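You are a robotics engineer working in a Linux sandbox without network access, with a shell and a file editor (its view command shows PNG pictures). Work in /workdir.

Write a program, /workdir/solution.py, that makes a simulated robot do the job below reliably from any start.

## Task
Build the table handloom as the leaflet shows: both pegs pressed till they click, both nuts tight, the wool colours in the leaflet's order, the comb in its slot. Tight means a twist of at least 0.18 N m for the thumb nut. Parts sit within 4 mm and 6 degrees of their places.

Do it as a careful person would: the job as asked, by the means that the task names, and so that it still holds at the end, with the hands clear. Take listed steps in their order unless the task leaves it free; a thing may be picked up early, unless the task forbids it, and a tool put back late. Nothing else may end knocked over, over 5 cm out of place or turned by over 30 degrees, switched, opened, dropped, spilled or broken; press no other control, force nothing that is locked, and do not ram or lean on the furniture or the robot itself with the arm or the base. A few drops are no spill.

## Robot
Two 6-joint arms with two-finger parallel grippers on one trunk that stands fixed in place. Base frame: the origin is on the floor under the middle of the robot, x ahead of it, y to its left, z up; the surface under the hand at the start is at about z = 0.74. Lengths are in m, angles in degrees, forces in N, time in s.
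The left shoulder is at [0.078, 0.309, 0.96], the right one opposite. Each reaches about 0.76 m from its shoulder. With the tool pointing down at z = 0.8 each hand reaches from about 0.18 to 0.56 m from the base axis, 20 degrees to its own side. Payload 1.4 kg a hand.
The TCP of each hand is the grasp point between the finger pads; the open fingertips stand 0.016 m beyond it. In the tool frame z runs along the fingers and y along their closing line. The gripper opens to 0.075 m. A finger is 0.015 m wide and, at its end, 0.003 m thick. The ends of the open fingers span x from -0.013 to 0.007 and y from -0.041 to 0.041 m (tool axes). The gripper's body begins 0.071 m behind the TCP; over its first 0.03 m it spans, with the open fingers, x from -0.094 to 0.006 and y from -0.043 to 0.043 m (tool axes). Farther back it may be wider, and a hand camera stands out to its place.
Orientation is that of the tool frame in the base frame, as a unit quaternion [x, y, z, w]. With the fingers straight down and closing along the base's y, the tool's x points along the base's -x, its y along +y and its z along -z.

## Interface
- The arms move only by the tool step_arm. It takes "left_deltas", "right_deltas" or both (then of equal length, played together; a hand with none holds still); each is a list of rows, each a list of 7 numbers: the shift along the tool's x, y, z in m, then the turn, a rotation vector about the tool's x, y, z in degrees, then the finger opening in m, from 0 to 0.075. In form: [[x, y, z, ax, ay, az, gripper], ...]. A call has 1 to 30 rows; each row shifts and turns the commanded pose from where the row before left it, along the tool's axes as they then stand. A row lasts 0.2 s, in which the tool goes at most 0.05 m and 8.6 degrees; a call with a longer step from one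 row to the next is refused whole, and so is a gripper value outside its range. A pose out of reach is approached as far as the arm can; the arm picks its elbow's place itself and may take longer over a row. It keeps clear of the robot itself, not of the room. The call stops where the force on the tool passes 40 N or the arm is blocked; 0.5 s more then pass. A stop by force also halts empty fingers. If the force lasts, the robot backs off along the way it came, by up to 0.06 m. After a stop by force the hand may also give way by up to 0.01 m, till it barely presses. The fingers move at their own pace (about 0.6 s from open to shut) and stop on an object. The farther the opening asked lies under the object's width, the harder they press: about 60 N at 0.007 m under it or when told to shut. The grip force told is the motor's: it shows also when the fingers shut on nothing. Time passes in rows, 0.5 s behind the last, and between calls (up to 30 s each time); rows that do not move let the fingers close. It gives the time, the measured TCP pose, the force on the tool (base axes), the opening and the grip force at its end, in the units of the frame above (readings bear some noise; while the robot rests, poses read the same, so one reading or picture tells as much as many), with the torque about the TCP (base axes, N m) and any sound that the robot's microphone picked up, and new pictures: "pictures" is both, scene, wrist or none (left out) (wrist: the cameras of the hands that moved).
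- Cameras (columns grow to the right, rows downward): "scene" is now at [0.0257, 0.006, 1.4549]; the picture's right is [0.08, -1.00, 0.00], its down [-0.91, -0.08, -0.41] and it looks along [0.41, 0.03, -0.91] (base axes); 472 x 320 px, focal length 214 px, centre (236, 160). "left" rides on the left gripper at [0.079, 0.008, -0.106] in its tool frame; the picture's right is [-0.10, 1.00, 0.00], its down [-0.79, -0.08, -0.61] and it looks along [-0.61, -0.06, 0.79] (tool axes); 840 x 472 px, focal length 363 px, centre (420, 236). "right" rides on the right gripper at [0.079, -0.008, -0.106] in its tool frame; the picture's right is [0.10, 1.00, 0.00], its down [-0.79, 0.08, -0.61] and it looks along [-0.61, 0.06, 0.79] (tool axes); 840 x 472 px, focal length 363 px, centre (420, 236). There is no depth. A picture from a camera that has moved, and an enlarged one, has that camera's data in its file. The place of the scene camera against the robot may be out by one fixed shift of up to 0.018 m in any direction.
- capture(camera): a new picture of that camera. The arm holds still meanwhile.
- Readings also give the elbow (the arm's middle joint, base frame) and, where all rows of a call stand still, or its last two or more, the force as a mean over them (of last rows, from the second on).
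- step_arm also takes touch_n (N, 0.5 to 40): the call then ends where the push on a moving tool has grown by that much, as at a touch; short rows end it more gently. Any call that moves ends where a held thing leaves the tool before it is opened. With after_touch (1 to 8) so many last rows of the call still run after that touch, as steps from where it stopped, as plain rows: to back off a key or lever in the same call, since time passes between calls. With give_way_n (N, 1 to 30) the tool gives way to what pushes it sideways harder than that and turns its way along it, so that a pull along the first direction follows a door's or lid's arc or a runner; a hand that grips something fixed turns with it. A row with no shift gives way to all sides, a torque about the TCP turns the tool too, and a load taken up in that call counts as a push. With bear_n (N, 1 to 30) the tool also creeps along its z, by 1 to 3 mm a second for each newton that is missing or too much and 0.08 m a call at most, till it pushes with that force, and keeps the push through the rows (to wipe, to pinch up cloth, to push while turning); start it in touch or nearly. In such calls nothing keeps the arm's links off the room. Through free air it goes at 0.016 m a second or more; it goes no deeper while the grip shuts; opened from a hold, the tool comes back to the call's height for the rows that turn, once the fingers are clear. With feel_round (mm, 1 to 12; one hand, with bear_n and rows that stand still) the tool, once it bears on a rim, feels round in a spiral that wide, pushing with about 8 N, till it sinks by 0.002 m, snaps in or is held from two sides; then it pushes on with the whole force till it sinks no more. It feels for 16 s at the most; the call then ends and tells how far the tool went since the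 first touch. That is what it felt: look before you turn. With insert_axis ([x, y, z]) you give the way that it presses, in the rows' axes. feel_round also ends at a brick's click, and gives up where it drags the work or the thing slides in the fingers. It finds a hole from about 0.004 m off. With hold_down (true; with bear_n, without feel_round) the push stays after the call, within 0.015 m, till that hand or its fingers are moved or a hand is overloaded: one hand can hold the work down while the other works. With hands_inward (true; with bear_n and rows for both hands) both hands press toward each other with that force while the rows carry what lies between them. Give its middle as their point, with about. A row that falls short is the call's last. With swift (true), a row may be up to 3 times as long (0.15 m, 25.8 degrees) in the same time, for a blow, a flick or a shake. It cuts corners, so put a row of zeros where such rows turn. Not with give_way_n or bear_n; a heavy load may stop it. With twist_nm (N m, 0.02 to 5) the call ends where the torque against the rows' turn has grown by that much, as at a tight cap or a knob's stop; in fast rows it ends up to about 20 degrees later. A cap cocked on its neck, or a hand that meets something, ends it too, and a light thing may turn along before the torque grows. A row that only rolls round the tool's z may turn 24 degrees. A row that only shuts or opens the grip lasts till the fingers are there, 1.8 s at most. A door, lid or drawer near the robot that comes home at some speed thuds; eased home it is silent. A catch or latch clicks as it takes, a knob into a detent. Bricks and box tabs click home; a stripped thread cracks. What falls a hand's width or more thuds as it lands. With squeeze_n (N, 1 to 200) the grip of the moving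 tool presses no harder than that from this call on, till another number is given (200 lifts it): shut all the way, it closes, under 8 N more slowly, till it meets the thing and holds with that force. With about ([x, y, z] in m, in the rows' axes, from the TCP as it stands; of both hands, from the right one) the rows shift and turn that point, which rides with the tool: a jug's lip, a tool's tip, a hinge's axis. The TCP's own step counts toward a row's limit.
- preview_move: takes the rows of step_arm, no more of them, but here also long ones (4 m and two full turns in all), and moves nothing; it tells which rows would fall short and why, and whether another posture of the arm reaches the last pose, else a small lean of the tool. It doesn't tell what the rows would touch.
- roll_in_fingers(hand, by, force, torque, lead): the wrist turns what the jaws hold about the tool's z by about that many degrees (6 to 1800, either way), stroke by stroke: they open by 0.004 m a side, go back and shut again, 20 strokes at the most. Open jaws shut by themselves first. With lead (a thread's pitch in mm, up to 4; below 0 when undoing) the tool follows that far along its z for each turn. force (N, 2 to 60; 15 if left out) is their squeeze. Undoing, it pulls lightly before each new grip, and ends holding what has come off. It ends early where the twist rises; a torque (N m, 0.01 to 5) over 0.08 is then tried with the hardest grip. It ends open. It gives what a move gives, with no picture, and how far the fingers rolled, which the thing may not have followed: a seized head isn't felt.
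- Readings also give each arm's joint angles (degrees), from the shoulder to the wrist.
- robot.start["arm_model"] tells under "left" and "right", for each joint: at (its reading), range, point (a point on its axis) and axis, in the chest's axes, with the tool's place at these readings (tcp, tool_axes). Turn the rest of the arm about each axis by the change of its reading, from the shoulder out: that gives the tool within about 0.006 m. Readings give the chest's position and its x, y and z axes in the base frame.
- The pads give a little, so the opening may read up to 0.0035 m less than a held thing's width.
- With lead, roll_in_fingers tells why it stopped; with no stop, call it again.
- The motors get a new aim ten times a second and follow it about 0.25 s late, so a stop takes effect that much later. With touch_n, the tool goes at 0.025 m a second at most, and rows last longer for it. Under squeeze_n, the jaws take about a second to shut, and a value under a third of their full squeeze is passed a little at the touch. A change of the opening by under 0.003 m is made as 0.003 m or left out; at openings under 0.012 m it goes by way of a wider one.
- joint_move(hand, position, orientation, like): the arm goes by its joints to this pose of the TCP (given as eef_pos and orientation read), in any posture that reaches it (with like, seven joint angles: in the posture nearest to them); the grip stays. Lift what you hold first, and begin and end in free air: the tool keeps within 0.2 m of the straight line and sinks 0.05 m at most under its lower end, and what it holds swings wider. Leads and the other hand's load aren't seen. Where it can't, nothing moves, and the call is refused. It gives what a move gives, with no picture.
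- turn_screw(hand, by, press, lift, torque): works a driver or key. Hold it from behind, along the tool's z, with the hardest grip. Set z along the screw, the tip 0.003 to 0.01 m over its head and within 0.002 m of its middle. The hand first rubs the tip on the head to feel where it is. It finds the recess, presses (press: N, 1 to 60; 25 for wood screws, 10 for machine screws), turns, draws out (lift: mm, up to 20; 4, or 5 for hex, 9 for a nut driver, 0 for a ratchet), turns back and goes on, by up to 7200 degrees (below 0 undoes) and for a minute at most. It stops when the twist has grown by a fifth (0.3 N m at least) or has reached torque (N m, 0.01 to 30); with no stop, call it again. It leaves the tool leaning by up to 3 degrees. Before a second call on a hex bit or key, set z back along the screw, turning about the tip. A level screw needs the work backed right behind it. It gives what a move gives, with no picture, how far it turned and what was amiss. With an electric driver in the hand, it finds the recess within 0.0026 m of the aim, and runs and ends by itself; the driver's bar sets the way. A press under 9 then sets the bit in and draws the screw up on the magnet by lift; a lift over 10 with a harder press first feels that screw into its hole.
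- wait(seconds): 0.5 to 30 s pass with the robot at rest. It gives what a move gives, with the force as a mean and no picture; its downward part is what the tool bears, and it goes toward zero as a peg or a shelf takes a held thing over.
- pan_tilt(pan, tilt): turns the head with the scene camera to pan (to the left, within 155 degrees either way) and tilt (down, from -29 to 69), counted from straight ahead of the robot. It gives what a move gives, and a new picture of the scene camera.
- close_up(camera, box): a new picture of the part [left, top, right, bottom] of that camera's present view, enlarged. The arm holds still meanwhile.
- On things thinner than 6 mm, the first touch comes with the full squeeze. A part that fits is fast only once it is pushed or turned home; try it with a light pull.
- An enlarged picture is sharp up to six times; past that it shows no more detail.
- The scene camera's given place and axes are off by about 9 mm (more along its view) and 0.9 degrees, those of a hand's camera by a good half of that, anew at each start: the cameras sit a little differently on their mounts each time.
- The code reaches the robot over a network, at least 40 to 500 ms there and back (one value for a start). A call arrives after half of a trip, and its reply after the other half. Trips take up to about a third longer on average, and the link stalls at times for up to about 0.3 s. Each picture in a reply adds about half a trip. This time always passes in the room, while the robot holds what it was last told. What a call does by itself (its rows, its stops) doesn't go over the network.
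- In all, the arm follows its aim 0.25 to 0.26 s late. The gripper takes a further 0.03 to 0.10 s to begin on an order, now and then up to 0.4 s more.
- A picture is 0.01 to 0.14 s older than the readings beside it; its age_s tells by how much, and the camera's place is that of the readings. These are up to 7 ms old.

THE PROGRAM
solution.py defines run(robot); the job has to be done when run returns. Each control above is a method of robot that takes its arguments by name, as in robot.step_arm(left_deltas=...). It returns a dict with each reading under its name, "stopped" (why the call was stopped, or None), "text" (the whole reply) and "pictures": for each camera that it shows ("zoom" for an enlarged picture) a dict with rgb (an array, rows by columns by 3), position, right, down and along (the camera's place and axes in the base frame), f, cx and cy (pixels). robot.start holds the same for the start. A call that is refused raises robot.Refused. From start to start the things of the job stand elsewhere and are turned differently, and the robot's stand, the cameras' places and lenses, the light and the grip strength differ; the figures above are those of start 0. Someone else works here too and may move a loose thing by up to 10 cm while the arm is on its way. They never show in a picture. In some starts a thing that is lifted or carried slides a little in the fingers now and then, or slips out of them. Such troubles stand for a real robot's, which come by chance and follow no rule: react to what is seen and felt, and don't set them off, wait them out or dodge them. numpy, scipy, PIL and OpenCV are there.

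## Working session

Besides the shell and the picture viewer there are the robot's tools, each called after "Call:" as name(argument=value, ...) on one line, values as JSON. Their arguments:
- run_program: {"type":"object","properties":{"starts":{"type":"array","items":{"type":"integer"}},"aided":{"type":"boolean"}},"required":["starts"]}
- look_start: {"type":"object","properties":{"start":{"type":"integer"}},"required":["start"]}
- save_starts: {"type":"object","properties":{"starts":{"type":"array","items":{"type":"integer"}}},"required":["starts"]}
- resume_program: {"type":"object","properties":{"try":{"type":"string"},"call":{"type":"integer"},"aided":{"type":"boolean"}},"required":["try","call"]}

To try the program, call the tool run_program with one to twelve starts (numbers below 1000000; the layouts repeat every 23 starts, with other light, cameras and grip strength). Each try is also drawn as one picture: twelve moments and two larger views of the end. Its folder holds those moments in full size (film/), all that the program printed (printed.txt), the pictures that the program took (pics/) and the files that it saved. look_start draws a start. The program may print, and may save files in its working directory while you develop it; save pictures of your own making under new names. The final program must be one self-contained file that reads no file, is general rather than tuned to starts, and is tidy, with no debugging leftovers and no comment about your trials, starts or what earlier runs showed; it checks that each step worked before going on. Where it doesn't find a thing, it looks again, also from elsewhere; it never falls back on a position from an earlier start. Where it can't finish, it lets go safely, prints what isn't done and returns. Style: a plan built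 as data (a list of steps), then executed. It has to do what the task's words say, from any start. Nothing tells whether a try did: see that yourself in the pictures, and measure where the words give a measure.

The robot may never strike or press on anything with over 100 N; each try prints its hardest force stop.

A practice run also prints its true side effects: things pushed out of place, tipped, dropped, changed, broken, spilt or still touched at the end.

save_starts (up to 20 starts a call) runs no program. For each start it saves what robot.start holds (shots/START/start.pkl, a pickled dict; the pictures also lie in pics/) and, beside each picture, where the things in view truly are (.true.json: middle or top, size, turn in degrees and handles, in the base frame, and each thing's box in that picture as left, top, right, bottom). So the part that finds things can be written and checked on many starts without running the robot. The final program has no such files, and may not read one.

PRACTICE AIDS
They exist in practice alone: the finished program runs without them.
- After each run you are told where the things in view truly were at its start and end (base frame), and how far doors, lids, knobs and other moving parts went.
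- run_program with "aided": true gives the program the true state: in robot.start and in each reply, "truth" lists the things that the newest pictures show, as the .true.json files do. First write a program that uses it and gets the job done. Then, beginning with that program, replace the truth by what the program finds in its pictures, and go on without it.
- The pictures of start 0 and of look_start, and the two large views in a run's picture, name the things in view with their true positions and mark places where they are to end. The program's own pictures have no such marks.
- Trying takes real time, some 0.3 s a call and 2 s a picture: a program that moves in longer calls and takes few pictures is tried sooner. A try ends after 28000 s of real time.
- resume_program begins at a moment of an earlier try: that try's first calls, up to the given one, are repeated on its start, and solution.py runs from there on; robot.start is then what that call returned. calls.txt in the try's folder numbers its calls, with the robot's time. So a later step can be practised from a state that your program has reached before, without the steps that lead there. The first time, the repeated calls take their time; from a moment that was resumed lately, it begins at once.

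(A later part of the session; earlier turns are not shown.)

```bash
        return Grips([inv(part.rel)], part.grip.points, part.grip.widths, [0])

    def meeting(self, giver, grip, part, offers):
        """The best of the offered grips for the other hand to take the part over by: cost, grip and the part's pose."""
        taker, rng, best = self.other(giver), np.random.default_rng(0), (np.inf, None, None)
        first = Obstacles([(giver.gripper(min(grip.widths[0] + play, .075)), grip.G[0] @ shift(z=-back))
                           for play, back in ((0, 0), (self.PLAY, 0), (self.PLAY, BACK))])
        hands = np.tile(SAME, (5000, 1, 1))
        hands[:, :3, :3] = Rotation.random(len(hands), rng).as_matrix()
        hands[:, :3, 3] = rng.uniform((.28, -.16, .88), (.5, .16, 1.12), (len(hands), 3))
        strain = giver.strain(hands) + giver.strain(hands @ shift(z=-BACK))
        poses, strain = hands[strain < 1] @ inv(grip.G[0]), strain[strain < 1]
        fixtures = Obstacles(self.fixtures(part))
        for cost, offer in offers:
            G, width = offer.G[0], min(offer.widths[0] + self.PLAY, .075)
            if cost >= best[0]:
                break
            if first.clearance([(taker.gripper(width), G @ shift(z=-back)) for back in (0, BACK)], .01, .006) < .006:
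                continue
            total = cost + (strain + taker.strain(poses @ G) + taker.strain(poses @ G @ shift(z=-BACK))) / 2
            for i in np.argsort(total)[:25]:
                if total[i] >= best[0]:
                    break
                a, b = poses[i] @ grip.G[0], poses[i] @ G
                one, two = [(giver.gripper(.075), a)] + giver.limbs(a)[1:], [(taker.gripper(width), b)] + taker.limbs(b)[1:]
                low = min(apply(T, shape.skin)[:, 2].min() for shape, T in one + two)
                if low > TABLE + .06 and min(fixtures.clearance(one + two + [(part.shape, poses[i])], least=.025),
                                             Obstacles(one[1:]).clearance(two), Obstacles(two[1:]).clearance(one)) > .025:
                    best = total[i], offer, poses[i]
        return best

    def offers(self, arm, part, station):
        """Grips with which this arm could bring the part to the station, the best first."""
        found = itertools.islice(station.ranked(arm, self.grips[part.kind]), 150)
        return sorted(((cost + crowding, grip) for cost, crowding, grip, _ in found), key=lambda f: f[0])

    def hand_over(self, part, station):
        """Passes the part to the other hand, and tells whether there was a way to."""
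        giver = part.carrier
        taker = self.other(giver)
        _, grip, T = self.meeting(giver, self.present_grip(part), part, self.offers(taker, part, station))
        if grip:
            self.travel(giver, T @ inv(part.rel))
            self.take(taker, part, grip)
            self.let_go(giver, part)
            if not self.look([arm.lens.view() for arm in self.arms], part):
                raise Missing(part)
        return bool(grip)

    def first_grip(self, part, station, passing):
        """Cost, arm and grip for picking the part up, so that it gets to the station in that hand or by passing it on."""
        source = Station(self, part, [part.T], [shift(z=BACK)], self.PLAY)
        grips, best = self.grips[part.kind].off_floor(part, part.points[:, 2].min()), (np.inf, None, None)
        for arm in self.arms:
            cost, grip, _ = station.best(arm, grips, source, best[0])
            if grip:
                best = cost, arm, grip
        for arm in self.arms if passing and best[0] > 2.5 else []:
            offers = self.offers(self.other(arm), part, station)
            for cost, crowding, grip, _ in itertools.islice(source.ranked(arm, grips), 25):
                if offers and 1.5 + cost + crowding + offers[0][0] < best[0]:
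                    cost += 1.5 + crowding + self.meeting(arm, grip, part, offers)[0]
                    if cost < best[0]:
                        best = cost, arm, grip
        return best

    def rest_station(self, part, spots):
        """A station for setting the part down on one of the spots, in one of the ways it may lie."""
        poses = []
        for R, _ in RESTS[part.kind][1][:1 if part.kind in SMALL else None]:
            x, y, _ = apply(R, part.shape.middle)
            lying = shift(-x, -y, -apply(R, part.shape.skin)[:, 2].min()) @ R
            poses += [shift(*spot) @ T @ lying @ U for spot in spots for T in SPUN[::2] for U in ALIKE[part.kind][::24]]
        others = Obstacles(self.fixtures(part, self.base))
        poses = [T for T in poses if others.clearance([(part.shape, T)], .01, .008) > .008]
        return Station(self, part, np.reshape(poses, (-1, 4, 4)), [shift(z=.03)], .012)

    def deck_station(self, part):
        return self.rest_station(part, apply(self.base.T, [(-.056, y, DECK) for y in (-.046, .046)]))

    def table_station(self, part):
        grid, size = self.survey.grid(.01, TABLE), int(200 * part.shape.radius) + 3
        bare = cv2.erode(self.survey.cloth(grid).astype(np.uint8), np.ones((size, size), np.uint8), borderValue=0) > 0
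        spots = grid[::3, ::3][bare[::3, ::3]]
        near = spots[np.argsort(np.linalg.norm(spots - part.carrier.kin.root, axis=1))[:12]]
        return self.rest_station(part, [*near, *part.sources])

    def set_down(self, part, station):
        """Puts the held part down at the station, and tells whether the hand could reach there."""
        arm = part.carrier
        _, grip, k = station.best(arm, self.present_grip(part))
        if grip:
            T = station.poses[k]
            self.travel(arm, shift(z=.03) @ T @ inv(part.rel))
            self.look([arm.lens.view()])
            arm.settle(shift(z=.01) @ T @ inv(part.rel), .0015, 3)
            self.check(arm, arm.follow([shift(z=-.002) @ T @ inv(part.rel)], .004, 2., free=False))
            part.lay(shift(z=T[2, 3] - part.T[2, 3]) @ part.T, 3, 3)
            self.let_go(arm, part)
        return bool(grip)

    def fetch(self, part, station):
        """Gets the part into a hand that can bring it to the station, and tells in which of the poses there.

        Large parts are passed from hand to hand on the way if need be; small ones are stood on the base and taken anew.
        """
        small = part.kind in SMALL
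        for _ in range(3):
            if not part.carrier:
                cost, arm, grip = self.first_grip(part, station, not small)
                if small and cost > 3.5 and part not in self.on_deck():
                    cost, arm, grip = min((cost, arm, grip), self.first_grip(part, self.deck_station(part), False), key=lambda f: f[0])
                if not grip:
                    break
                self.pick(arm, part, grip)
            cost, _, k = station.best(part.carrier, self.present_grip(part))
            if cost < 4:
                return k
            if not (self.set_down(part, self.deck_station(part)) if small else self.hand_over(part, station)):
                if cost < np.inf:
                    return k
                if not self.set_down(part, self.table_station(part)):
                    break
        raise Trouble(f'no hand can bring the {part.name} to its place')

    def on_deck(self):
        return [part for part in self.known if (np.abs(apply(inv(self.base.T), part.middle)[:2]) < (.08, .135)).all()]


EOF
cat > src/75_fitter.py <<'EOF'
# ---------------------------------------------------------------- steering parts home

class Fitter(Hands):
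    """Steers a held part into its place by sight: its own hand's camera, the other hand's and the head's."""

    def __init__(self, robot, kit):
        super().__init__(robot, kit)
        self.placed = {}    # the fitted parts, by the names of their places
        self.job = None     # the part that is on its way in, the name of its place and its goal
        self.focus = None   # the point that the cameras attend to

    def watch(self, arm, coming):
        """Sets the idle hand where its camera sees the focus from another side, clear of the other hand's poses to come."""
        worker, focus = self.other(arm), self.focus
        poses = [hand_pose(yaw, pitch, focus) @ shift(x, 0, -z) for yaw in range(-180, 180, 15) for pitch in range(-20, 80, 10)
                 for x, z in ((0, .08), (-.03, .11), (0, .14), (0, .2), (.02, .26))]
        x, y, z = apply(inv(arm.T), focus)
        staying = [arm.T] * int(.05 < z < .27 and -.03 < x < .02 and abs(y) < .06)
        poses = np.array(staying + poses)
        eyes = (poses @ arm.lens.rel)[:, :3, 3]
        sights, own = unit(eyes - focus), unit((coming[-1] @ worker.lens.rel)[:3, 3] - focus)
        costs = arm.strain(poses) + (sights @ own) ** 2 + 3 * (sights[:, 2] - .45) ** 2 + 3 * np.linalg.norm(eyes - focus, axis=1)
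        costs[:len(staying)] -= .4
        bodies = [body for T in coming for body in self.bodies(worker, T, min(worker.width + .02, .075))]
        obstacles, cloud = Obstacles(self.fixtures() + bodies), focus + np.array(corners((-.012, .012), (-.012, .012), (0, .015)))
        screens = self.fixtures() + [(worker.gripper(), coming[-1])] + worker.limbs(coming[-1])
        found = []
        for i in np.argsort(costs):
            if costs[i] >= min([9] + [cost + .2 for cost, _ in found]):
                break
            if self.room(arm, poses[i], obstacles, .02) >= .02:
                hidden = np.zeros(len(cloud), bool)
                for shape, T in screens + arm.limbs(poses[i])[:2]:
                    hidden |= shape.hides(apply(inv(T), cloud), apply(inv(T), eyes[i]), -.001)
                found.append((costs[i] + 2 * hidden.mean(), i))
        for _, i in sorted(found)[:3]:
            path = self.route(arm, poses[i])
            if path:
                return self.check(arm, arm.follow(path))
        self.travel(arm, arm.home)

    def views(self, part):
        near = [arm for arm in self.arms if norm(arm.T[:3, 3] - self.focus) < .3]
        return [arm.lens.view(self.focus[None], .1) for arm in near] + [self.head.view(np.vstack([part.points, self.focus]))]

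    def offset(self, part, goal):
        """Looks, and tells how far the part is from its goal."""
        match = self.look(self.views(part), part)
        if not match:
            raise Missing(part)
        counts, shares = np.transpose([match.share(p) for p in (self.base, *self.placed.values())])
        if counts @ shares < max(15, .5 * counts.sum()):
            raise Missing(self.base)
        return gap(goal(), part.T)

    def align(self, part, goal, way, within=.0006, tries=3):
        """Steers the held part to its goal, shifted by the way."""
        for nth in range(tries + 1):
            e = self.offset(part, goal) - np.r_[way, 0, 0, 0]
            if nth == tries or norm(e[:2]) < 1.4 * within and abs(e[2]) < 3 * within and norm(e[3:]) < 20 * within:
                break
            self.check(part.carrier, part.carrier.settle(shift(*way) @ goal() @ inv(part.rel), within, 6, part.rel))
        if norm(e[:3]) > .006:
            raise Trouble(f'the {part.name} cannot be brought over its place')

    def enter(self, part, goal, rim, depth):
        """Lowers the held part by that depth past the rim. Where it lands on the rim, it is eased across to the hole."""
        arm, trim = part.carrier, np.zeros(6)
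        self.check(arm, arm.follow([shift(z=rim - depth) @ goal() @ inv(part.rel)], .002, 1., free=False))
        for force in np.minimum(.6 * np.arange(1, 10), 3):
            e = self.offset(part, goal)
            if e[2] < rim - .6 * depth:
                return True
            if norm(e[:2]) > .005:
                break
            trim -= e * (1, 1, 0, .5, .5, .5)
            T = shift(z=e[2] - .002) @ goal()
            self.check(arm, arm.press(nudge(T, trim) @ inv(part.rel), T[:3, 3], -UP * force, .004))
        self.check(arm, arm.follow([shift(z=rim + .008) @ goal() @ inv(part.rel)], .006, 2., free=False))
        return False

    def insert(self, part, goal, rim, depth=.005):
        self.align(part, goal, UP * (rim + .008), .0015, 1)
        for _ in range(4):
            self.align(part, goal, UP * (rim + .003))
            if self.enter(part, goal, rim, depth):
                return
        raise Trouble(f'the {part.name} does not go in')

    def lower(self, part, goal, forces, click=False):
        """Brings the held part down to its goal, pressing with these forces in turn till it is there, or till it clicks."""
        arm = part.carrier
        self.check(arm, arm.follow([goal() @ inv(part.rel)], .004, 1., free=False))
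        for force in forces:
            reply = arm.press(shift(z=gap(goal(), part.T)[2]) @ goal() @ inv(part.rel), part.T[:3, 3], -UP * force)
            self.check(arm, reply)
            clicked = click and re.search('heard.*(snap|click)', reply['text'])
            home = clicked or self.offset(part, goal)[2] < .0013
            if clicked or home and not click:
                break
        self.check(arm, arm.follow([arm.T], .01, 2., free=False))
        if not home:
            raise Trouble(f'the {part.name} does not go home')

    def loose(self, kind, colour=None):
        """The part of that kind to be fitted next."""
        parts = [part for part in self.parts if part.kind == kind and not part.fitted and colour in (None, part.colour)]
        seen = [part for part in parts if part in self.known]
        if not seen:
            raise Missing(parts[0])
        return min(seen, key=lambda part: (not part.carrier, norm(part.middle - self.base.middle)))

    @contextlib.contextmanager
    def placing(self, name, part, place, way, upright=1., focus=(0, 0, 0), drop=0.):
        """Fetches the part, carries it to the start of its way in and sets the other hand to watch.

        Yields the part's goal. Once the caller has seated it there, lets go; it may then slide down by the drop.
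        """
        alike, way = ALIKE[part.kind], [shift(*self.base.T[:3, :3] @ w) for w in way]
        station = Station(self, part, [shift(z=drop) @ place() @ T for T in alike], way, .012, upright)
        turned = alike[self.fetch(part, station)]
        arm, goal = part.carrier, lambda: shift(z=drop) @ place() @ turned
        coming = [W @ goal() @ inv(part.rel) for W in [*way, SAME]]
        self.travel(arm, shift(z=.005) @ coming[0])
        self.job = part, name, lambda: place() @ turned
        self.focus = apply(way[-1] @ shift(z=drop) @ place(), np.multiply(focus, (1, -arm.sign, 1)))
        self.watch(self.other(arm), [coming[-1] @ shift(z=-BACK)] + coming)
        try:
            yield goal
        except Trouble:
            offset = gap(goal(), part.T)[:2]
            nearest = np.argmin([norm(W[:2, 3] - offset) for W in way])
            arm.exit = [W @ goal() @ inv(part.rel) for W in way[nearest::-1]]
            raise
        part.put(self.base, shift(z=-drop) @ part.T, 1, 1)
        self.let_go(arm, part)
        if not self.confirm():
            raise Trouble(f'the {part.name} has not stayed in its place')

    def confirm(self):
        """Looks for the part of the job at its goal. If it sits there, it counts as fitted from now on."""
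        part, name, goal = self.job
        rod = part.kind in ('beam', 'heddle')
        part.put(self.base, goal(), 1, (.6, 6 if rod else .6, .6))
        part.leeway = spread((1.5, 1.5, 5), (2, 15 if rod else 2, 1))
        if not self.look(self.views(part), part):
            part.lose()
            return False
        e = gap(goal(), part.T)
        if norm(e[:3]) > .0037 or norm(e[3:] - rod * (e[3:] @ part.T[:3, 1]) * part.T[:3, 1]) > .07:
            return False
        part.put(self.base, part.T, *SETTLED.get(part.kind, (0, 0)))
        part.fitted, self.placed[name], self.job = True, part, None
        return True


EOF
cat > src/80_builder.py <<'EOF'
# ---------------------------------------------------------------- the steps

class Builder(Fitter):
    """The steps of the job. A side is 1 for left and -1 for right."""

    def know_hands(self):
        for arm in self.arms:
            self.know_hand(arm)

    # The base

    def parking(self):
        """A pose for the base on bare cloth, square to the robot and near enough for both hands to work from above."""
        survey, base, step = self.survey, self.base, .003
        grid, back = survey.grid(step, TABLE), inv(self.base.T)
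        under = base.shape.hides(apply(back, grid.reshape(-1, 3) + UP * .001), (back @ self.head.T)[:3, 3], .008)
        free = cv2.medianBlur((survey.cloth(grid) | under.reshape(grid.shape[:2])).astype(np.uint8), 5)
        nearest = min(part.middle[0] for part in self.known)
        for margin in (.025, .012, .004):
            size = (2 * (np.array([.078 + .012, .132 + margin]) / step).astype(int) + 1)
            spots = grid[(cv2.erode(free, np.ones(size, np.uint8), borderValue=0) > 0) & (grid[..., 0] > max(nearest, .375))]
            if len(spots) and spots[:, 0].min() < .47:
                return shift(*spots[np.argmin(spots[:, 0] + .4 * np.abs(spots[:, 1]))])
        raise Trouble('there is no room for the base within reach')

    def pin_grips(self, end):
        """Grips on the base's two pins that both hands can keep on its way to that pose."""
        grips = []
        for arm in self.arms:
            stations = [Station(self, self.base, [T], [], self.PLAY, .3) for T in (self.base.T, end)]
            pin = Grips.at([((PEG_X, arm.sign * PEG_Y, .048), ROUND, .0078, 0)]).off_floor(self.base, TABLE + DECK)
            skin = arm.gripper(.03).skin
            pin = pin[np.flatnonzero((arm.sign * (pin.G[:, 1] @ np.c_[skin, np.ones(len(skin))].T)).min(1) > .015)]
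            grips.append(stations[1].best(arm, pin, stations[0], 4.)[1])
        return grips

    def both(self, paths):
        """Moves both hands at once, through as many poses each."""
        reply = self.robot.step_arm(**{arm.side + '_deltas': arm.rows([arm.reading_for(T) for T in path], .05, 8.5)
                                       for arm, path in zip(self.arms, paths)})
        for arm in self.arms:
            arm.after(reply, lost=reply['stopped'])
        for arm in self.arms:
            self.check(arm, reply)

    def slide_base(self, goal):
        """With a hand on each pin, slides the base to the goal, and eases off again."""
        base = self.base
        holds, aim = [inv(base.T) @ arm.T for arm in self.arms], base.T
        for _ in range(3):
            way = gap(base.T, goal) * (1, 1, 0, 0, 0, 1)
            if norm(way[:2]) > .004 or abs(way[5]) > .02:
                path = between(aim, nudge(aim, way), .012, 2)[:30]
                self.both([[T @ G for T in path] for G in holds])
                left, right = (apply(arm.T @ inv(G), (PEG_X, arm.sign * PEG_Y, 0)) for arm, G in zip(self.arms, holds))
                x, y, _ = left - right
                base.lay(shift(*(left + right)[:2] / 2, TABLE) @ turn('z', np.degrees(np.arctan2(-x, y))) @ shift(-PEG_X), 3, 2)
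                aim = path[-1]
        self.both([[nudge(aim @ G, gap(aim @ G, arm.T) * k) for k in (.3, .6, .9)] for arm, G in zip(self.arms, holds)])

    def draw_base(self):
        """Brings the base to where both hands reach all of the loom."""
        base, goal = self.base, self.parking()
        for _ in range(5):
            way = gap(base.T, goal) * (1, 1, 0, 0, 0, 1)
            if norm(way[:2]) < .015 and abs(way[5]) < .09:
                return
            for share in (1, .6, .3):
                end = nudge(base.T, way * share)
                grips = self.pin_grips(end)
                if all(grips):
                    break
            else:
                raise Trouble('the base cannot be reached')
            for arm, grip in zip(self.arms, grips):
                self.reach(arm, base, grip)
                self.pinch(arm, base, grip, 30)
            self.slide_base(end)
            for arm in self.arms:
                self.let_go(arm, base)
            if not self.look([arm.lens.view() for arm in self.arms], base):
                raise Missing(base)
            base.lay(base.T, 1, .7)
        raise Trouble('the base does not come along')

    # The parts

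    def span(self, point):
        """The pose of something that reaches from this point of one upright to that of the other."""
        left, right = (apply(self.placed['upright', side].T, point) for side in (1, -1))
        y = unit(left - right)
        x = unit(np.cross(y, UP))
        return pose(np.c_[x, y, np.cross(x, y)], (left + right) / 2)

    def stand_upright(self, side):
        part, place = self.loose('upright'), lambda: self.base.T @ shift(POST_X, side * POST_Y, FOOT)
        with self.placing(('upright', side), part, place, [(0, 0, .045)]) as goal:
            self.insert(part, goal, DECK - FOOT)
            self.lower(part, goal, (2, 4, 7))

    def press_peg(self, side):
        part, place = self.loose('peg'), lambda: self.base.T @ shift(PEG_X, side * PEG_Y, DECK)
        with self.placing(('peg', side), part, place, [(0, 0, .035)], upright=10) as goal:
            self.insert(part, goal, .018)
            self.lower(part, goal, (4, 8, 14, 20, 28), click=True)

    def hang_rod(self, kind, level):
        part, place = self.loose(kind), lambda: self.span((SEAT_X, 0, SEATS[level] + .005))
        way = np.array([(-.045, 0, .05), (-.033, 0, .02), (0, 0, .02)])
        with self.placing(('rod', level), part, place, way, focus=(0, .1, 0)) as goal:
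            self.align(part, goal, self.base.T[:3, :3] @ way[0], .0015, 2)
            for w in way[1:] @ self.base.T[:3, :3].T:
                self.check(part.carrier, part.carrier.follow([shift(*w) @ goal() @ inv(part.rel)], .008, 2.))
                self.align(part, goal, w, .0009)
            self.lower(part, goal, (1, 2, 3))

    def lay_rail(self):
        part, place = self.loose('rail'), lambda: self.span((0, 0, POST))
        with self.placing(('rail', 0), part, place, [(0, 0, .043)], focus=(0, POST_Y, 0)) as goal:
            self.insert(part, goal, STUD)
            self.lower(part, goal, (2, 4, 7))

    def nut_seat(self, side):
        return self.placed['upright', side].T @ shift(z=POST + RAIL)

    def set_nut(self, side):
        part, place = self.loose('nut'), lambda: self.nut_seat(side) @ shift(z=THREAD)
        with self.placing(('nut', side), part, place, [(0, 0, .022)]) as goal:
            self.insert(part, goal, STUD - RAIL - THREAD, .004)
            self.lower(part, goal, (1, 2, 4))

    def set_bobbin(self, colour, pin):
        part, rail = self.loose('bobbin', colour), self.placed['rail', 0]
        place = lambda: rail.T @ shift(0, PIN_Y[pin] * np.sign(rail.rel[1, 1]), RAIL)
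        with self.placing(('bobbin', pin), part, place, [(0, 0, .032)], drop=.01) as goal:
            self.insert(part, goal, .016)
            self.lower(part, goal, (.5, 1.5, 3))

    def slot_comb(self):
        part, place = self.loose('comb'), lambda: self.base.T @ shift(SLOT_X, 0, DECK - SLOT)
        with self.placing(('comb', 0), part, place, [(0, 0, SLOT + .018)]) as goal:
            self.insert(part, goal, SLOT)
            self.lower(part, goal, (1.5, 3, 6))

    # Turning a nut

    def nut_grip(self, arm, nut, seat):
        """A grip from which the hand can turn the nut, and by how many degrees."""
        grips = Grips.at([((0, 0, .019), ROUND, .0292, 0)], [(.002, 0)])
        for stroke in (96, 64, 40):
            way = [shift(z=THREAD) @ seat @ turn('z', -a) @ inv(seat) for a in np.linspace(0, stroke, 4)]
            grip = Station(self, nut, [seat], way, .012, 12).best(arm, grips, limit=4.)[1]
            if grip:
                return grip.G[0], stroke
        raise Trouble('the nut cannot be reached')

    def wring(self, arm, hand):
        """Turns the snug nut on with a hard grip, little by little, and tells whether its twist has become high enough."""
        arm.grip(0., squeeze_n=60)
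        rest, twists = arm.torque[2], []
        for degrees in range(3, 40, 3):
            arm.send(arm.rows([arm.reading_for(hand(degrees))], .02, 1.5) + arm.still(2))
            twists.append(arm.torque[2] - rest)
            if min(twists[-2:]) > 2 * TIGHT:
                break
        arm.follow([arm.T], free=False)
        return len(twists) > 1 and sorted(twists)[-2] > 1.6 * TIGHT

    def tighten_nut(self, side):
        """Runs the nut down its stud stroke by stroke, then tightens it."""
        nut, arm, seat = self.placed['nut', side], self.arms[side < 0], lambda: self.nut_seat(side)
        G, stroke = self.nut_grip(arm, nut, seat())
        hand = lambda degrees: seat() @ shift(z=height) @ turn('z', -degrees) @ G
        height, angles, snug = gap(seat(), nut.T)[2], np.arange(8, stroke + 1, 8), False
        self.focus, arm.opening = seat()[:3, 3], .041
        self.travel(self.other(arm), self.other(arm).home)
        self.travel(arm, hand(0) @ shift(z=-BACK))
        nut.put(self.base, nut.T, (.4, .4, 1), (.4, .4, 0))
        self.offset(nut, seat)
        arm.settle(hand(0) @ shift(z=-BACK / 2), .001, 3)
        arm.exit = [hand(0) @ shift(z=-BACK)]
        for nth in range(int(360 / stroke * 10)):
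            self.check(arm, arm.settle(hand(0), .001, 2))
            if snug or nth % 3 == 0:
                height = max(self.offset(nut, seat)[2], 0)
                arm.settle(hand(0), .001, 2)
            if snug and height < .001 and self.wring(arm, hand):
                nut.put(self.base, nut.T, 0, 0)
                return self.let_go(arm, nut)
            # till the thread has caught, the nut is pressed down lightly as it turns
            pushes = 3 * (height > THREAD - .0006) * np.sin(np.pi * angles / stroke) ** 2
            path = [arm.pressing(hand(a), nut.T[:3, 3], -UP * push) for a, push in zip(angles, pushes)]
            if not snug:
                arm.opening = 0.
                snug = bool(arm.send(arm.still(2) + arm.rows(path, .02, 8.5) + arm.still(), squeeze_n=20, twist_nm=.15)['stopped'])
                height = max(height - PITCH * stroke / 360, 0)
            else:
                snug = False
            turned = angle((inv(seat()) @ arm.T @ inv(G))[:3, 0], X)
            arm.opening = .041
            arm.send(arm.still() + arm.rows([arm.reading_for(hand(a)) for a in [*angles[angles < turned][::-1], 0]], .02, 8.5))
        raise Trouble('the nut does not come tight')

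    # After a trouble, and at the end

    def still_holds(self, arm):
        """Whether the part is in the fingers. If it has moved in them, it is sought anew, and if it cannot be made out, put down."""
        part = arm.held
        self.check(arm, arm.send(arm.still()))
        leeway = part.leeway
        for factor in (1, 2, 3.5):
            part.leeway = leeway * factor
            seen = self.look([arm.lens.view(), self.head.view(part.points, .04)], part)
            part.leeway = leeway
            if seen:
                return True
        return False

    def free_hand(self, arm):
        """Draws the hand back from where it was working, with its part if it still has that."""
        part = arm.held
        if part and not arm.holding:
            arm.held, arm.grasped = None, 0.
            part.lose()
        elif arm.grasped and not part:
            self.let_go(arm, self.base)
        if not arm.held and arm.opening == 0:
            arm.grip(min(arm.width + .012, .075))
        arm.follow([arm.T] + arm.exit, .008, 3., free=False)
        arm.exit = []

    def put_away(self, part):
        if not (part.kind in SMALL and self.set_down(part, self.deck_station(part)) or self.set_down(part, self.table_station(part))):
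            raise Trouble(f'the {part.name} cannot be put down')

    def recover(self, trouble):
        """Frees the hands and finds out anew where things are, so that the step can be tried again."""
        for arm in self.arms:
            self.free_hand(arm)
        wanted = getattr(trouble, 'part', None)
        for arm in self.arms:
            part = arm.held
            if part and wanted is not self.base and self.still_holds(arm):
                return
            if part:
                self.put_away(part)
        if self.head is None or self.base.rel is None and not self.placed:
            return
        if self.job and not self.job[0].carrier and self.confirm():
            return
        if wanted and not wanted.fitted:
            wanted.lose()
        self.job = None
        self.search(wanted)
        if self.base.rel is None:
            raise Trouble('the base is not to be seen')

    def inspect(self):
        """With the hands clear, looks whether all parts are still in their places."""
        for arm in self.arms:
            self.travel(arm, arm.home)
        match = self.match([self.head.view(np.vstack([part.points for part in self.placed.values()]))])
        for part in self.placed.values():
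            count, share = match.share(part)
            if count >= 40 and share < .3:
                raise Trouble(f'the {part.name} has left its place')

    def stand_down(self):
        """Puts down what the hands hold, and takes them out of the way."""
        for arm in self.arms:
            with contextlib.suppress(Trouble, self.robot.Refused):
                self.free_hand(arm)
                if arm.held:
                    self.put_away(arm.held)
        for arm in self.arms:
            with contextlib.suppress(Trouble, self.robot.Refused):
                if not arm.held:
                    self.travel(arm, arm.home)

    def carry_out(self, step, *arguments):
        """Does one step of the plan, trying again after a trouble."""
        count = len(self.placed)
        for tries_left in range(TRIES, 0, -1):
            try:
                return getattr(self, step)(*arguments)
            except (Trouble, self.robot.Refused) as trouble:
                if tries_left == 1:
                    raise
                with contextlib.suppress(Trouble):
                    self.recover(trouble)
            if len(self.placed) > count:
                return


EOF
cat > src/90_plan.py <<'EOF'
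# ---------------------------------------------------------------- the plan

LEFT, RIGHT = 1, -1
WOOLS = ['red', 'blue', 'cream', 'green', 'yellow', 'black']   # the leaflet's order, from left to right
TRIES = 5

# The parts, in the order in which they are looked for: what is most easily told from the rest comes first.
KIT = [('base',), ('heddle',), *[('bobbin', colour) for colour in ('red', 'blue', 'green', 'yellow', 'black', 'cream')],
       *[(kind,) for kind in ('beam', 'beam', 'rail', 'upright', 'upright', 'comb', 'nut', 'nut', 'peg', 'peg')]]

PLAN = [
    ('take_stock',), ('know_hands',), ('draw_base',),
    ('stand_upright', LEFT), ('stand_upright', RIGHT),
    ('press_peg', LEFT), ('press_peg', RIGHT),
    ('hang_rod', 'beam', 0), ('hang_rod', 'heddle', 1), ('hang_rod', 'beam', 2),
    ('lay_rail',),
    ('set_nut', RIGHT), ('tighten_nut', RIGHT), ('set_nut', LEFT), ('tighten_nut', LEFT),
    *[('set_bobbin', colour, pin) for pin, colour in enumerate(WOOLS)],
    ('slot_comb',),
    ('inspect',),
]


def run(robot):
    builder = Builder(robot, KIT)
    for nth, step in enumerate(PLAN):
        try:
            builder.carry_out(*step)
        except (Trouble, robot.Refused) as trouble:
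            builder.stand_down()
            print(f'Stopped: {trouble}. Not done:', *(' '.join(map(str, rest)) + ';' for rest in PLAN[nth:]))
            return
    print('The loom is built.')
EOF
python - <<'EOF'
s=open('/workdir/src/10_math.py').read()
s=s.replace("import itertools\n","import contextlib\nimport itertools\nimport re\n")
s=s.replace('''class Slipped(Trouble):
    """The part has left the fingers."""
''','''class Missing(Trouble):
    """A part is not where it was believed to be."""

    def __init__(self, part):
        super().__init__(f'the {part.name} is not where it was')
        self.part = part
''')
open('/workdir/src/10_math.py','w').write(s)
s=open('/workdir/src/20_shapes.py').read()
s=s.replace("""SLOT_X = -.062                   # the comb's slot
""","""STUD = .0258                     # the length of the stud on top of it
THREAD, PITCH = .006, .001       # how far over the rail a nut meets the thread, and its way for each turn
TIGHT = .18                      # the twist of a tight nut, in N m
SLOT_X, SLOT = -.062, .024       # the comb's slot and its depth
""").replace("""POST_X, POST_Y = .035, .11       # the mortises' middles
PEG_X, PEG_Y = -.060, .085       # the pins for the pegs
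STUD = .0258                     # the length of the stud on top of it
""","""STUD = .0258                     # the length of the stud on top of it
POST_X, POST_Y = .035, .11       # the mortises' middles
PEG_X, PEG_Y = -.060, .085       # the pins for the pegs
""").replace("(.003, .192)]","(.003, POST + STUD)]")
s=s.replace("FROM_AFAR = dict(","""SMALL = ('nut', 'peg', 'bobbin')
# How far fitted parts may still wobble, in mm and degrees.
SETTLED = {'upright': (.5, .6), 'rail': (.7, .4), 'beam': (.7, (.2, 3, .2)), 'heddle': (.7, (.2, 3, .2)), 'bobbin': (.4, 0)}
FROM_AFAR = dict(""")
open('/workdir/src/20_shapes.py','w').write(s)
s=open('/workdir/src/40_arm.py').read()
s=s.replace("""        self.read, self.held, self.grasped, self.shapes = None, None, 0., {}
""","""        self.read, self.shapes = None, {}
        self.held, self.grasped = None, 0.   # the part in the fingers, and their opening when they had shut on it
        self.exit = []                       # the poses to back out through, should the work in hand fail
""")
s=s.replace("""    def reading_for(self, T):""","""    @property
    def holding(self):
        return self.width > min(self.grasped - .004, .012)

    def reading_for(self, T):""")
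s=s.replace("""            self.follow([T], .012, 3.)
            e = gap(self.T @ point, T @ point)
            if norm(e[:2]) < within and abs(e[2]) < 2.5 * within:
                break
""","""            reply = self.follow([T], .012, 3.)
            e = gap(self.T @ point, T @ point)
            if reply['stopped'] or norm(e[:2]) < within and abs(e[2]) < 2.5 * within:
                break
        return reply
""")
open('/workdir/src/40_arm.py','w').write(s)
s=open('/workdir/src/60_bench.py').read()
s=s.replace("""        if arm.held and arm.width < arm.grasped - .004:
            raise Slipped(f'the {arm.held.name} has slipped out')""","""        if arm.held and not arm.holding:
            raise Missing(arm.held)""")
open('/workdir/src/60_bench.py','w').write(s)
s=open('/workdir/src/70_hands.py').read()
s=s.replace("""    def pick(self, arm, part, grip):
""","""    def pick(self, arm, part, grip):
        part.source = np.r_[part.middle[:2], part.points[:, 2].min()]
""").replace("[*near, *part.sources]","[*near, part.source]")
open('/workdir/src/70_hands.py','w').write(s)
EOF
cat > dev/dry.py <<'EOF'
"""kinematic dry run of the whole plan on saved surveys"""
exec(open('/workdir/dev/lib.py').read())
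import traceback
class Dry:
    class Refused(Exception): pass
    def __init__(s,n):
        s.start=pickle.load(open(f'/workdir/shots/{n}/start.pkl','rb')); s.d=pickle.load(open(f'/workdir/runs/009_start{n}/survey.pkl','rb'))
        s.T={k:pose(Rotation.from_quat(s.start[k+'_orientation']).as_matrix(),s.start[k+'_eef_pos']) for k in('left','right')}
        s.w=dict(left=.075,right=.075); s.floor=dict(left=0.02,right=0.02); s.rows=0; s.bad=0
    def reply(s):
        r=dict(stopped=None,text='heard: snap')
        for k in s.T: r.update({k+'_eef_pos':s.T[k][:3,3],k+'_orientation':Rotation.from_matrix(s.T[k][:3,:3]).as_quat(),k+'_gripper_width':s.w[k],k+'_ft_force':[0,0,0],k+'_torque':[0,0,0]})
        return r
    def step_arm(s,**kw):
        assert len({len(v) for k,v in kw.items() if 'deltas' in k})==1
        for k in s.T:
            rows=kw.get(k+'_deltas',[]); assert len(rows)<=30
            for row in rows:
                assert norm(row[:3])<=.05 and norm(row[3:6])<=8.6 and 0<=row[6]<=.075,row
                s.T[k]=s.T[k]@pose(rot(np.radians(row[3:6])),row[:3]); s.w[k]=row[6] or s.floor[k]; s.rows+=1
                kin=s.b.arms[k=='right'].kin; q=kin.angles(s.T[k])
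                if np.isnan(q).any() or (q<kin.limits[:,0]).any() or (q>kin.limits[:,1]).any(): s.bad+=1
        return s.reply()
    def pan_tilt(s,**kw): return dict(pictures=dict(scene=s.d['full']))
class M:
    def share(s,p,l=None): return 100,1.
_S=Survey.__init__
def dry(n,seed=None):
    r=Dry(n); cache=f'/workdir/dev/dry{n}.pkl'
    Survey.__init__=lambda s,lens,picture=None:_S(s,lens,stitch(r.d['tiles']))
    b=r.b=Builder(r,KIT); Lens.view=lambda *a:None; b.look=lambda *a:M()
    if os.path.exists(cache):
        find=Survey.find; known=pickle.load(open(cache,'rb'))
        Survey.find=lambda s,part,*a:part.lay(known[b.parts.index(part)]); b.take_stock(); Survey.find=find
    else:
        b.take_stock(); pickle.dump([p.T for p in b.parts],open(cache,'wb'))
    for arm in b.arms: arm.opening=.075
    pinch=b.pinch
    def p2(arm,part,grip,force=60):
        r.floor[arm.side]=grip.widths[0]-.001; pinch(arm,part,grip,force); notes.append('%s%d'%(arm.side[0],angle(arm.T[:3,2],-UP)))
    b.pinch=p2
    Arm.pressing=lambda s,T,p,f:s.reading_for(T)
    watch=b.watch
    def w2(arm,coming):
        notes.append('@%d'%angle(coming[-1][:3,2],-UP)); watch(arm,coming); notes.append('w%d'%(100*norm(arm.lens.T[:3,3]-b.focus)))
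    b.watch=w2
    def tighten(side):
        nut,arm=b.placed['nut',side],b.arms[side<0]; seat=b.nut_seat(side); G,stroke=b.nut_grip(arm,nut,seat); arm.opening=.041
        b.travel(b.other(arm),b.other(arm).home); b.travel(arm,shift(z=THREAD)@seat@G@shift(z=-BACK)); notes.append('%d/%d'%(angle(G[:3,2],-UP),stroke)); nut.put(b.base,seat,0,0)
    b.tighten_nut=tighten
    out=[]; t0=time.time()
    for step in PLAN[2:-1]:
        notes=[]; t=time.time(); bad=r.bad
        try: getattr(b,step[0])(*step[1:])
        except Trouble as e:
            out.append('\n   FAILED %s %s %s'%(step,notes,e)); break
        if step[0]=='draw_base': notes.append('%d,%d'%tuple(b.base.T[:2,3]*1000))
        out.append(step[0].split('_')[1][:3]+':'+' '.join(notes)+('(%ds)'%(time.time()-t) if time.time()-t>12 else '')+(' BAD%d'%(r.bad-bad) if r.bad>bad else ''))
    print(n,'%ds'%(time.time()-t0),' | '.join(out),flush=True)
    return b
if __name__=='__main__':
    for n in sys.argv[1:]: dry(int(n))
EOF
(timeout 550 python dev/dry.py 0 1 2 > v/d1.txt 2>&1 & timeout 550 python dev/dry.py 3 4 5 > v/d2.txt 2>&1; wait); cat v/d1.txt v/d2.txt
```

```text
0 48s bas:l9 r19 378,24 | upr:l20 r60 @39 w25 | upr:l29 r51 @9 w31 | peg:r0 @0 w37 | peg:r0 @0 w37 | rod:r10 @45 w31 | rod:r10 @45 w31 | rod:r20 @19 w31 | rai:l20 @19 w25 | nut:l39 @39 w22 | nut:10/96 | nut:l9 @9 w25 | nut:9/96 | bob:r39 @39 w25 | bob:r40 @40 w25 | bob:r40 @40 w25 | bob:r39 @39 w25 | bob:r30 @29 w25 | bob:r29 @29 w26 | com:l30 r63 @40 w31
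1 23s bas:l0 r19 375,57 | upr:l9 r60 @50 w22 | upr:l30 r51 @10 w31 | peg:r10 @9 w25 | peg:r0 @0 w37 | 
   FAILED ('hang_rod', 'beam', 0) ['r10'] the right hand has no free way
2 45s bas:l19 r19 375,0 | upr:l9 r82 @40 w25 | upr:l9 r68 @0 w37 | peg:r0 @0 w25 | peg:r0 @0 w37 | rod:r10 @45 w31 | rod:r0 @45 w25 | rod:r10 @9 w31 | rai:l30 @30 w22 | nut:l40 @39 w25 | nut:10/96 | nut:l19 @19 w25 | nut:9/96 | bob:r40 @39 w25 | bob:r39 @39 w25 | bob:r30 @30 w25 | bob:r30 @29 w26 | bob:r30 @30 w27 | bob:r30 @30 w25 | com:l30 r63 @40 w31
3 18s bas:l19 r30 399,0 | upr:l19 r60 @40 w25 | upr:l29 r51 @9 w31 | peg:r0 @0 w25 | peg:r0 @0 w37 | 
   FAILED ('hang_rod', 'beam', 0) ['r10'] the right hand has no free way
4 20s bas:l19 r29 375,12 | upr:l19 r60 @40 w25 | upr:l29 r51 @10 w31 | peg:r0 @0 w25 | peg:r0 @0 w38 | 
   FAILED ('hang_rod', 'beam', 0) ['r10'] the right hand has no free way
5 9s bas:l19 r19 402,0 | 
   FAILED ('stand_upright', 1) ['l29'] the right hand has no free way
```

```bash
cd /workdir && ls -la . src dev runs | head -120 && wc -l src/*.py
```

```text
.:
total 156
drwxr-xr-x  9 agent agent   4096 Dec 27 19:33 .
drwxr-xr-x 22 root  root    4096 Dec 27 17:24 ..
drwxr-xr-x  2 agent agent   4096 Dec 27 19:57 dev
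-rwxr-xr-x  1 agent agent    346 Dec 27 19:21 lg
-rw-r--r--  1 agent agent     34 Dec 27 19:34 log.txt
-rw-r--r--  1 agent agent    500 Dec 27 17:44 mont.py
drwxr-xr-x  2 agent agent   4096 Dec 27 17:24 pics
drwxr-xr-x 44 agent agent   4096 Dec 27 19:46 runs
drwxr-xr-x 14 agent agent   4096 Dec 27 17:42 shots
-rw-r--r--  1 agent agent 110265 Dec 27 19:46 solution.py
drwxr-xr-x  2 agent agent   4096 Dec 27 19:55 src
drwxr-xr-x  3 agent agent   4096 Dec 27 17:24 start0
drwxr-xr-x  2 agent agent   4096 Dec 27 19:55 v

dev:
total 336
drwxr-xr-x 2 agent agent   4096 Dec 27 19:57 .
drwxr-xr-x 9 agent agent   4096 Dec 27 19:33 ..
-rw-r--r-- 1 agent agent 105225 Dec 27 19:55 _all.py
-rw-r--r-- 1 agent agent    584 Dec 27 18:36 build.py
-rw-r--r-- 1 agent agent   2771 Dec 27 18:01 cams.pkl
-rw-r--r-- 1 agent agent    985 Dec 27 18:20 draw.py
-rw-r--r-- 1 agent agent   3541 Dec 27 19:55 dry.py
-rw-r--r-- 1 agent agent   3002 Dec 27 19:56 dry0.pkl
-rw-r--r-- 1 agent agent   3002 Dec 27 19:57 dry1.pkl
-rw-r--r-- 1 agent agent   3002 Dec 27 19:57 dry2.pkl
-rw-r--r-- 1 agent agent   3002 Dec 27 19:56 dry3.pkl
-rw-r--r-- 1 agent agent   3002 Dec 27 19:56 dry4.pkl
-rw-r--r-- 1 agent agent   3002 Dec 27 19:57 dry5.pkl
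-rw-r--r-- 1 agent agent   1230 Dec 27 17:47 e1.py
-rw-r--r-- 1 agent agent   1671 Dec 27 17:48 e2.py
-rw-r--r-- 1 agent agent    621 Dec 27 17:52 e3.py
-rw-r--r-- 1 agent agent   1446 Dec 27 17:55 e4.py
-rw-r--r-- 1 agent agent  27509 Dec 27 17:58 err.pkl
-rw-r--r-- 1 agent agent   3451 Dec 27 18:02 fit.py
-rw-r--r-- 1 agent agent   8075 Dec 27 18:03 geo.pkl
-rw-r--r-- 1 agent agent   3533 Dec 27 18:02 geo.py
-rw-r--r-- 1 agent agent   3590 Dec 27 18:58 hooks.py
-rw-r--r-- 1 agent agent   2226 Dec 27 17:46 kin.py
-rw-r--r-- 1 agent agent    368 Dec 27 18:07 lib.py
-rw-r--r-- 1 agent agent   2572 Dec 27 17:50 m1.py
-rw-r--r-- 1 agent agent   1185 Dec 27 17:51 m2.py
-rw-r--r-- 1 agent agent   2209 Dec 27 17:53 m3.py
-rw-r--r-- 1 agent agent    759 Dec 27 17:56 m4.py
-rw-r--r-- 1 agent agent   1509 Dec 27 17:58 m5.py
-rw-r--r-- 1 agent agent   1007 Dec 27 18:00 m6.py
-rw-r--r-- 1 agent agent   2778 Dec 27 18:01 m7.py
-rw-r--r-- 1 agent agent   3237 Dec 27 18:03 m8.py
-rw-r--r-- 1 agent agent   1829 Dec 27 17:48 mot0.py
-rw-r--r-- 1 agent agent    855 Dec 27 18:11 p1.py
-rw-r--r-- 1 agent agent   1335 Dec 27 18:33 p2.py
-rw-r--r-- 1 agent agent   1042 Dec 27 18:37 p3.py
-rw-r--r-- 1 agent agent    956 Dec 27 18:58 p4.py
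-rw-r--r-- 1 agent agent   2047 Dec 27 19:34 p5.py
-rw-r--r-- 1 agent agent   1824 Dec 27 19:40 p6.py
-rw-r--r-- 1 agent agent   1807 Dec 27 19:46 p7.py
-rw-r--r-- 1 agent agent   1112 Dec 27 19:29 t.py
-rw-r--r-- 1 agent agent    497 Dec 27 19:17 tl.py
-rw-r--r-- 1 agent agent   1725 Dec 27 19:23 tlook.py
-rw-r--r-- 1 agent agent    496 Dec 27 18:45 top.py
-rw-r--r-- 1 agent agent    556 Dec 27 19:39 tr.py
-rw-r--r-- 1 agent agent    981 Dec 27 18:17 truth.py
-rw-r--r-- 1 agent agent   1533 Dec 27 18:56 tsurvey.py
-rw-r--r-- 1 agent agent    990 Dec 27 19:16 tw.py
-rw-r--r-- 1 agent agent   1179 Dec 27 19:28 tz.py
-rw-r--r-- 1 agent agent   8246 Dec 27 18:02 vis.py

runs:
total 176
drwxr-xr-x 44 agent agent 4096 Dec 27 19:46 .
drwxr-xr-x  9 agent agent 4096 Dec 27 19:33 ..
drwxr-xr-x  3 agent agent 4096 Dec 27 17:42 002_start1
drwxr-xr-x  4 agent agent 4096 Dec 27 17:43 003_start0
drwxr-xr-x  4 agent agent 4096 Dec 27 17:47 004_start0
drwxr-xr-x  4 agent agent 4096 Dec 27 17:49 005_start0
drwxr-xr-x  4 agent agent 4096 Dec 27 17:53 006_start0
drwxr-xr-x  4 agent agent 4096 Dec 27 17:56 007_start0
drwxr-xr-x  4 agent agent 4096 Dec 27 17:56 007_start2
drwxr-xr-x  3 agent agent 4096 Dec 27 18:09 008_start0
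drwxr-xr-x  4 agent agent 4096 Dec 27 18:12 009_start0
drwxr-xr-x  4 agent agent 4096 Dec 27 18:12 009_start1
drwxr-xr-x  4 agent agent 4096 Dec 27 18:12 009_start10
drwxr-xr-x  4 agent agent 4096 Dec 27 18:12 009_start11
drwxr-xr-x  4 agent agent 4096 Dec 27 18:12 009_start2
drwxr-xr-x  4 agent agent 4096 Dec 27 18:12 009_start3
drwxr-xr-x  4 agent agent 4096 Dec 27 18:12 009_start4
drwxr-xr-x  4 agent agent 4096 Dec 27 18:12 009_start5
drwxr-xr-x  4 agent agent 4096 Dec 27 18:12 009_start6
drwxr-xr-x  4 agent agent 4096 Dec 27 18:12 009_start7
drwxr-xr-x  4 agent agent 4096 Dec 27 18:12 009_start8
drwxr-xr-x  4 agent agent 4096 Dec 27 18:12 009_start9
drwxr-xr-x  4 agent agent 4096 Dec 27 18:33 010_start0
drwxr-xr-x  4 agent agent 4096 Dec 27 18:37 011_start0
drwxr-xr-x  4 agent agent 4096 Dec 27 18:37 011_start9
drwxr-xr-x  4 agent agent 4096 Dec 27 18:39 012_start4
drwxr-xr-x  4 agent agent 4096 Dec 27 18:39 012_start8
drwxr-xr-x  4 agent agent 4096 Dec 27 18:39 012_start9
drwxr-xr-x  4 agent agent 4096 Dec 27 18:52 013_start0
drwxr-xr-x  4 agent agent 4096 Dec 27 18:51 013_start1
drwxr-xr-x  4 agent agent 4096 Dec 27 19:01 014_start0
drwxr-xr-x  4 agent agent 4096 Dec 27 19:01 014_start1
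drwxr-xr-x  4 agent agent 4096 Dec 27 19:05 015_start1
drwxr-xr-x  4 agent agent 4096 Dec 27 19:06 016_start1
drwxr-xr-x  4 agent agent 4096 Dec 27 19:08 017_start1
drwxr-xr-x  4 agent agent 4096 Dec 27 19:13 018_start0
drwxr-xr-x  4 agent agent 4096 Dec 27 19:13 018_start1
drwxr-xr-x  4 agent agent 4096 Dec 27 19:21 019_start0
drwxr-xr-x  4 agent agent 4096 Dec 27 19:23 020_start0
drwxr-xr-x  4 agent agent 4096 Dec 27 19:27 021_start0
drwxr-xr-x  4 agent agent 4096 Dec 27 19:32 022_start0
drwxr-xr-x  4 agent agent 4096 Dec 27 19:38 023_start0
drwxr-xr-x  4 agent agent 4096 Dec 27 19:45 024_start0
drwxr-xr-x  4 agent agent 4096 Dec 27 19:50 025_start0

src:
total 132
drwxr-xr-x 2 agent agent  4096 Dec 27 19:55 .
drwxr-xr-x 9 agent agent  4096 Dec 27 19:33 ..
   104 src/10_math.py
   241 src/20_shapes.py
   206 src/30_vision.py
    29 src/35_node.py
   226 src/40_arm.py
   158 src/50_world.py
   140 src/55_survey.py
   219 src/60_bench.py
   123 src/65_grips.py
   206 src/70_hands.py
   156 src/75_fitter.py
   294 src/80_builder.py
    33 src/90_plan.py
  2135 total
```

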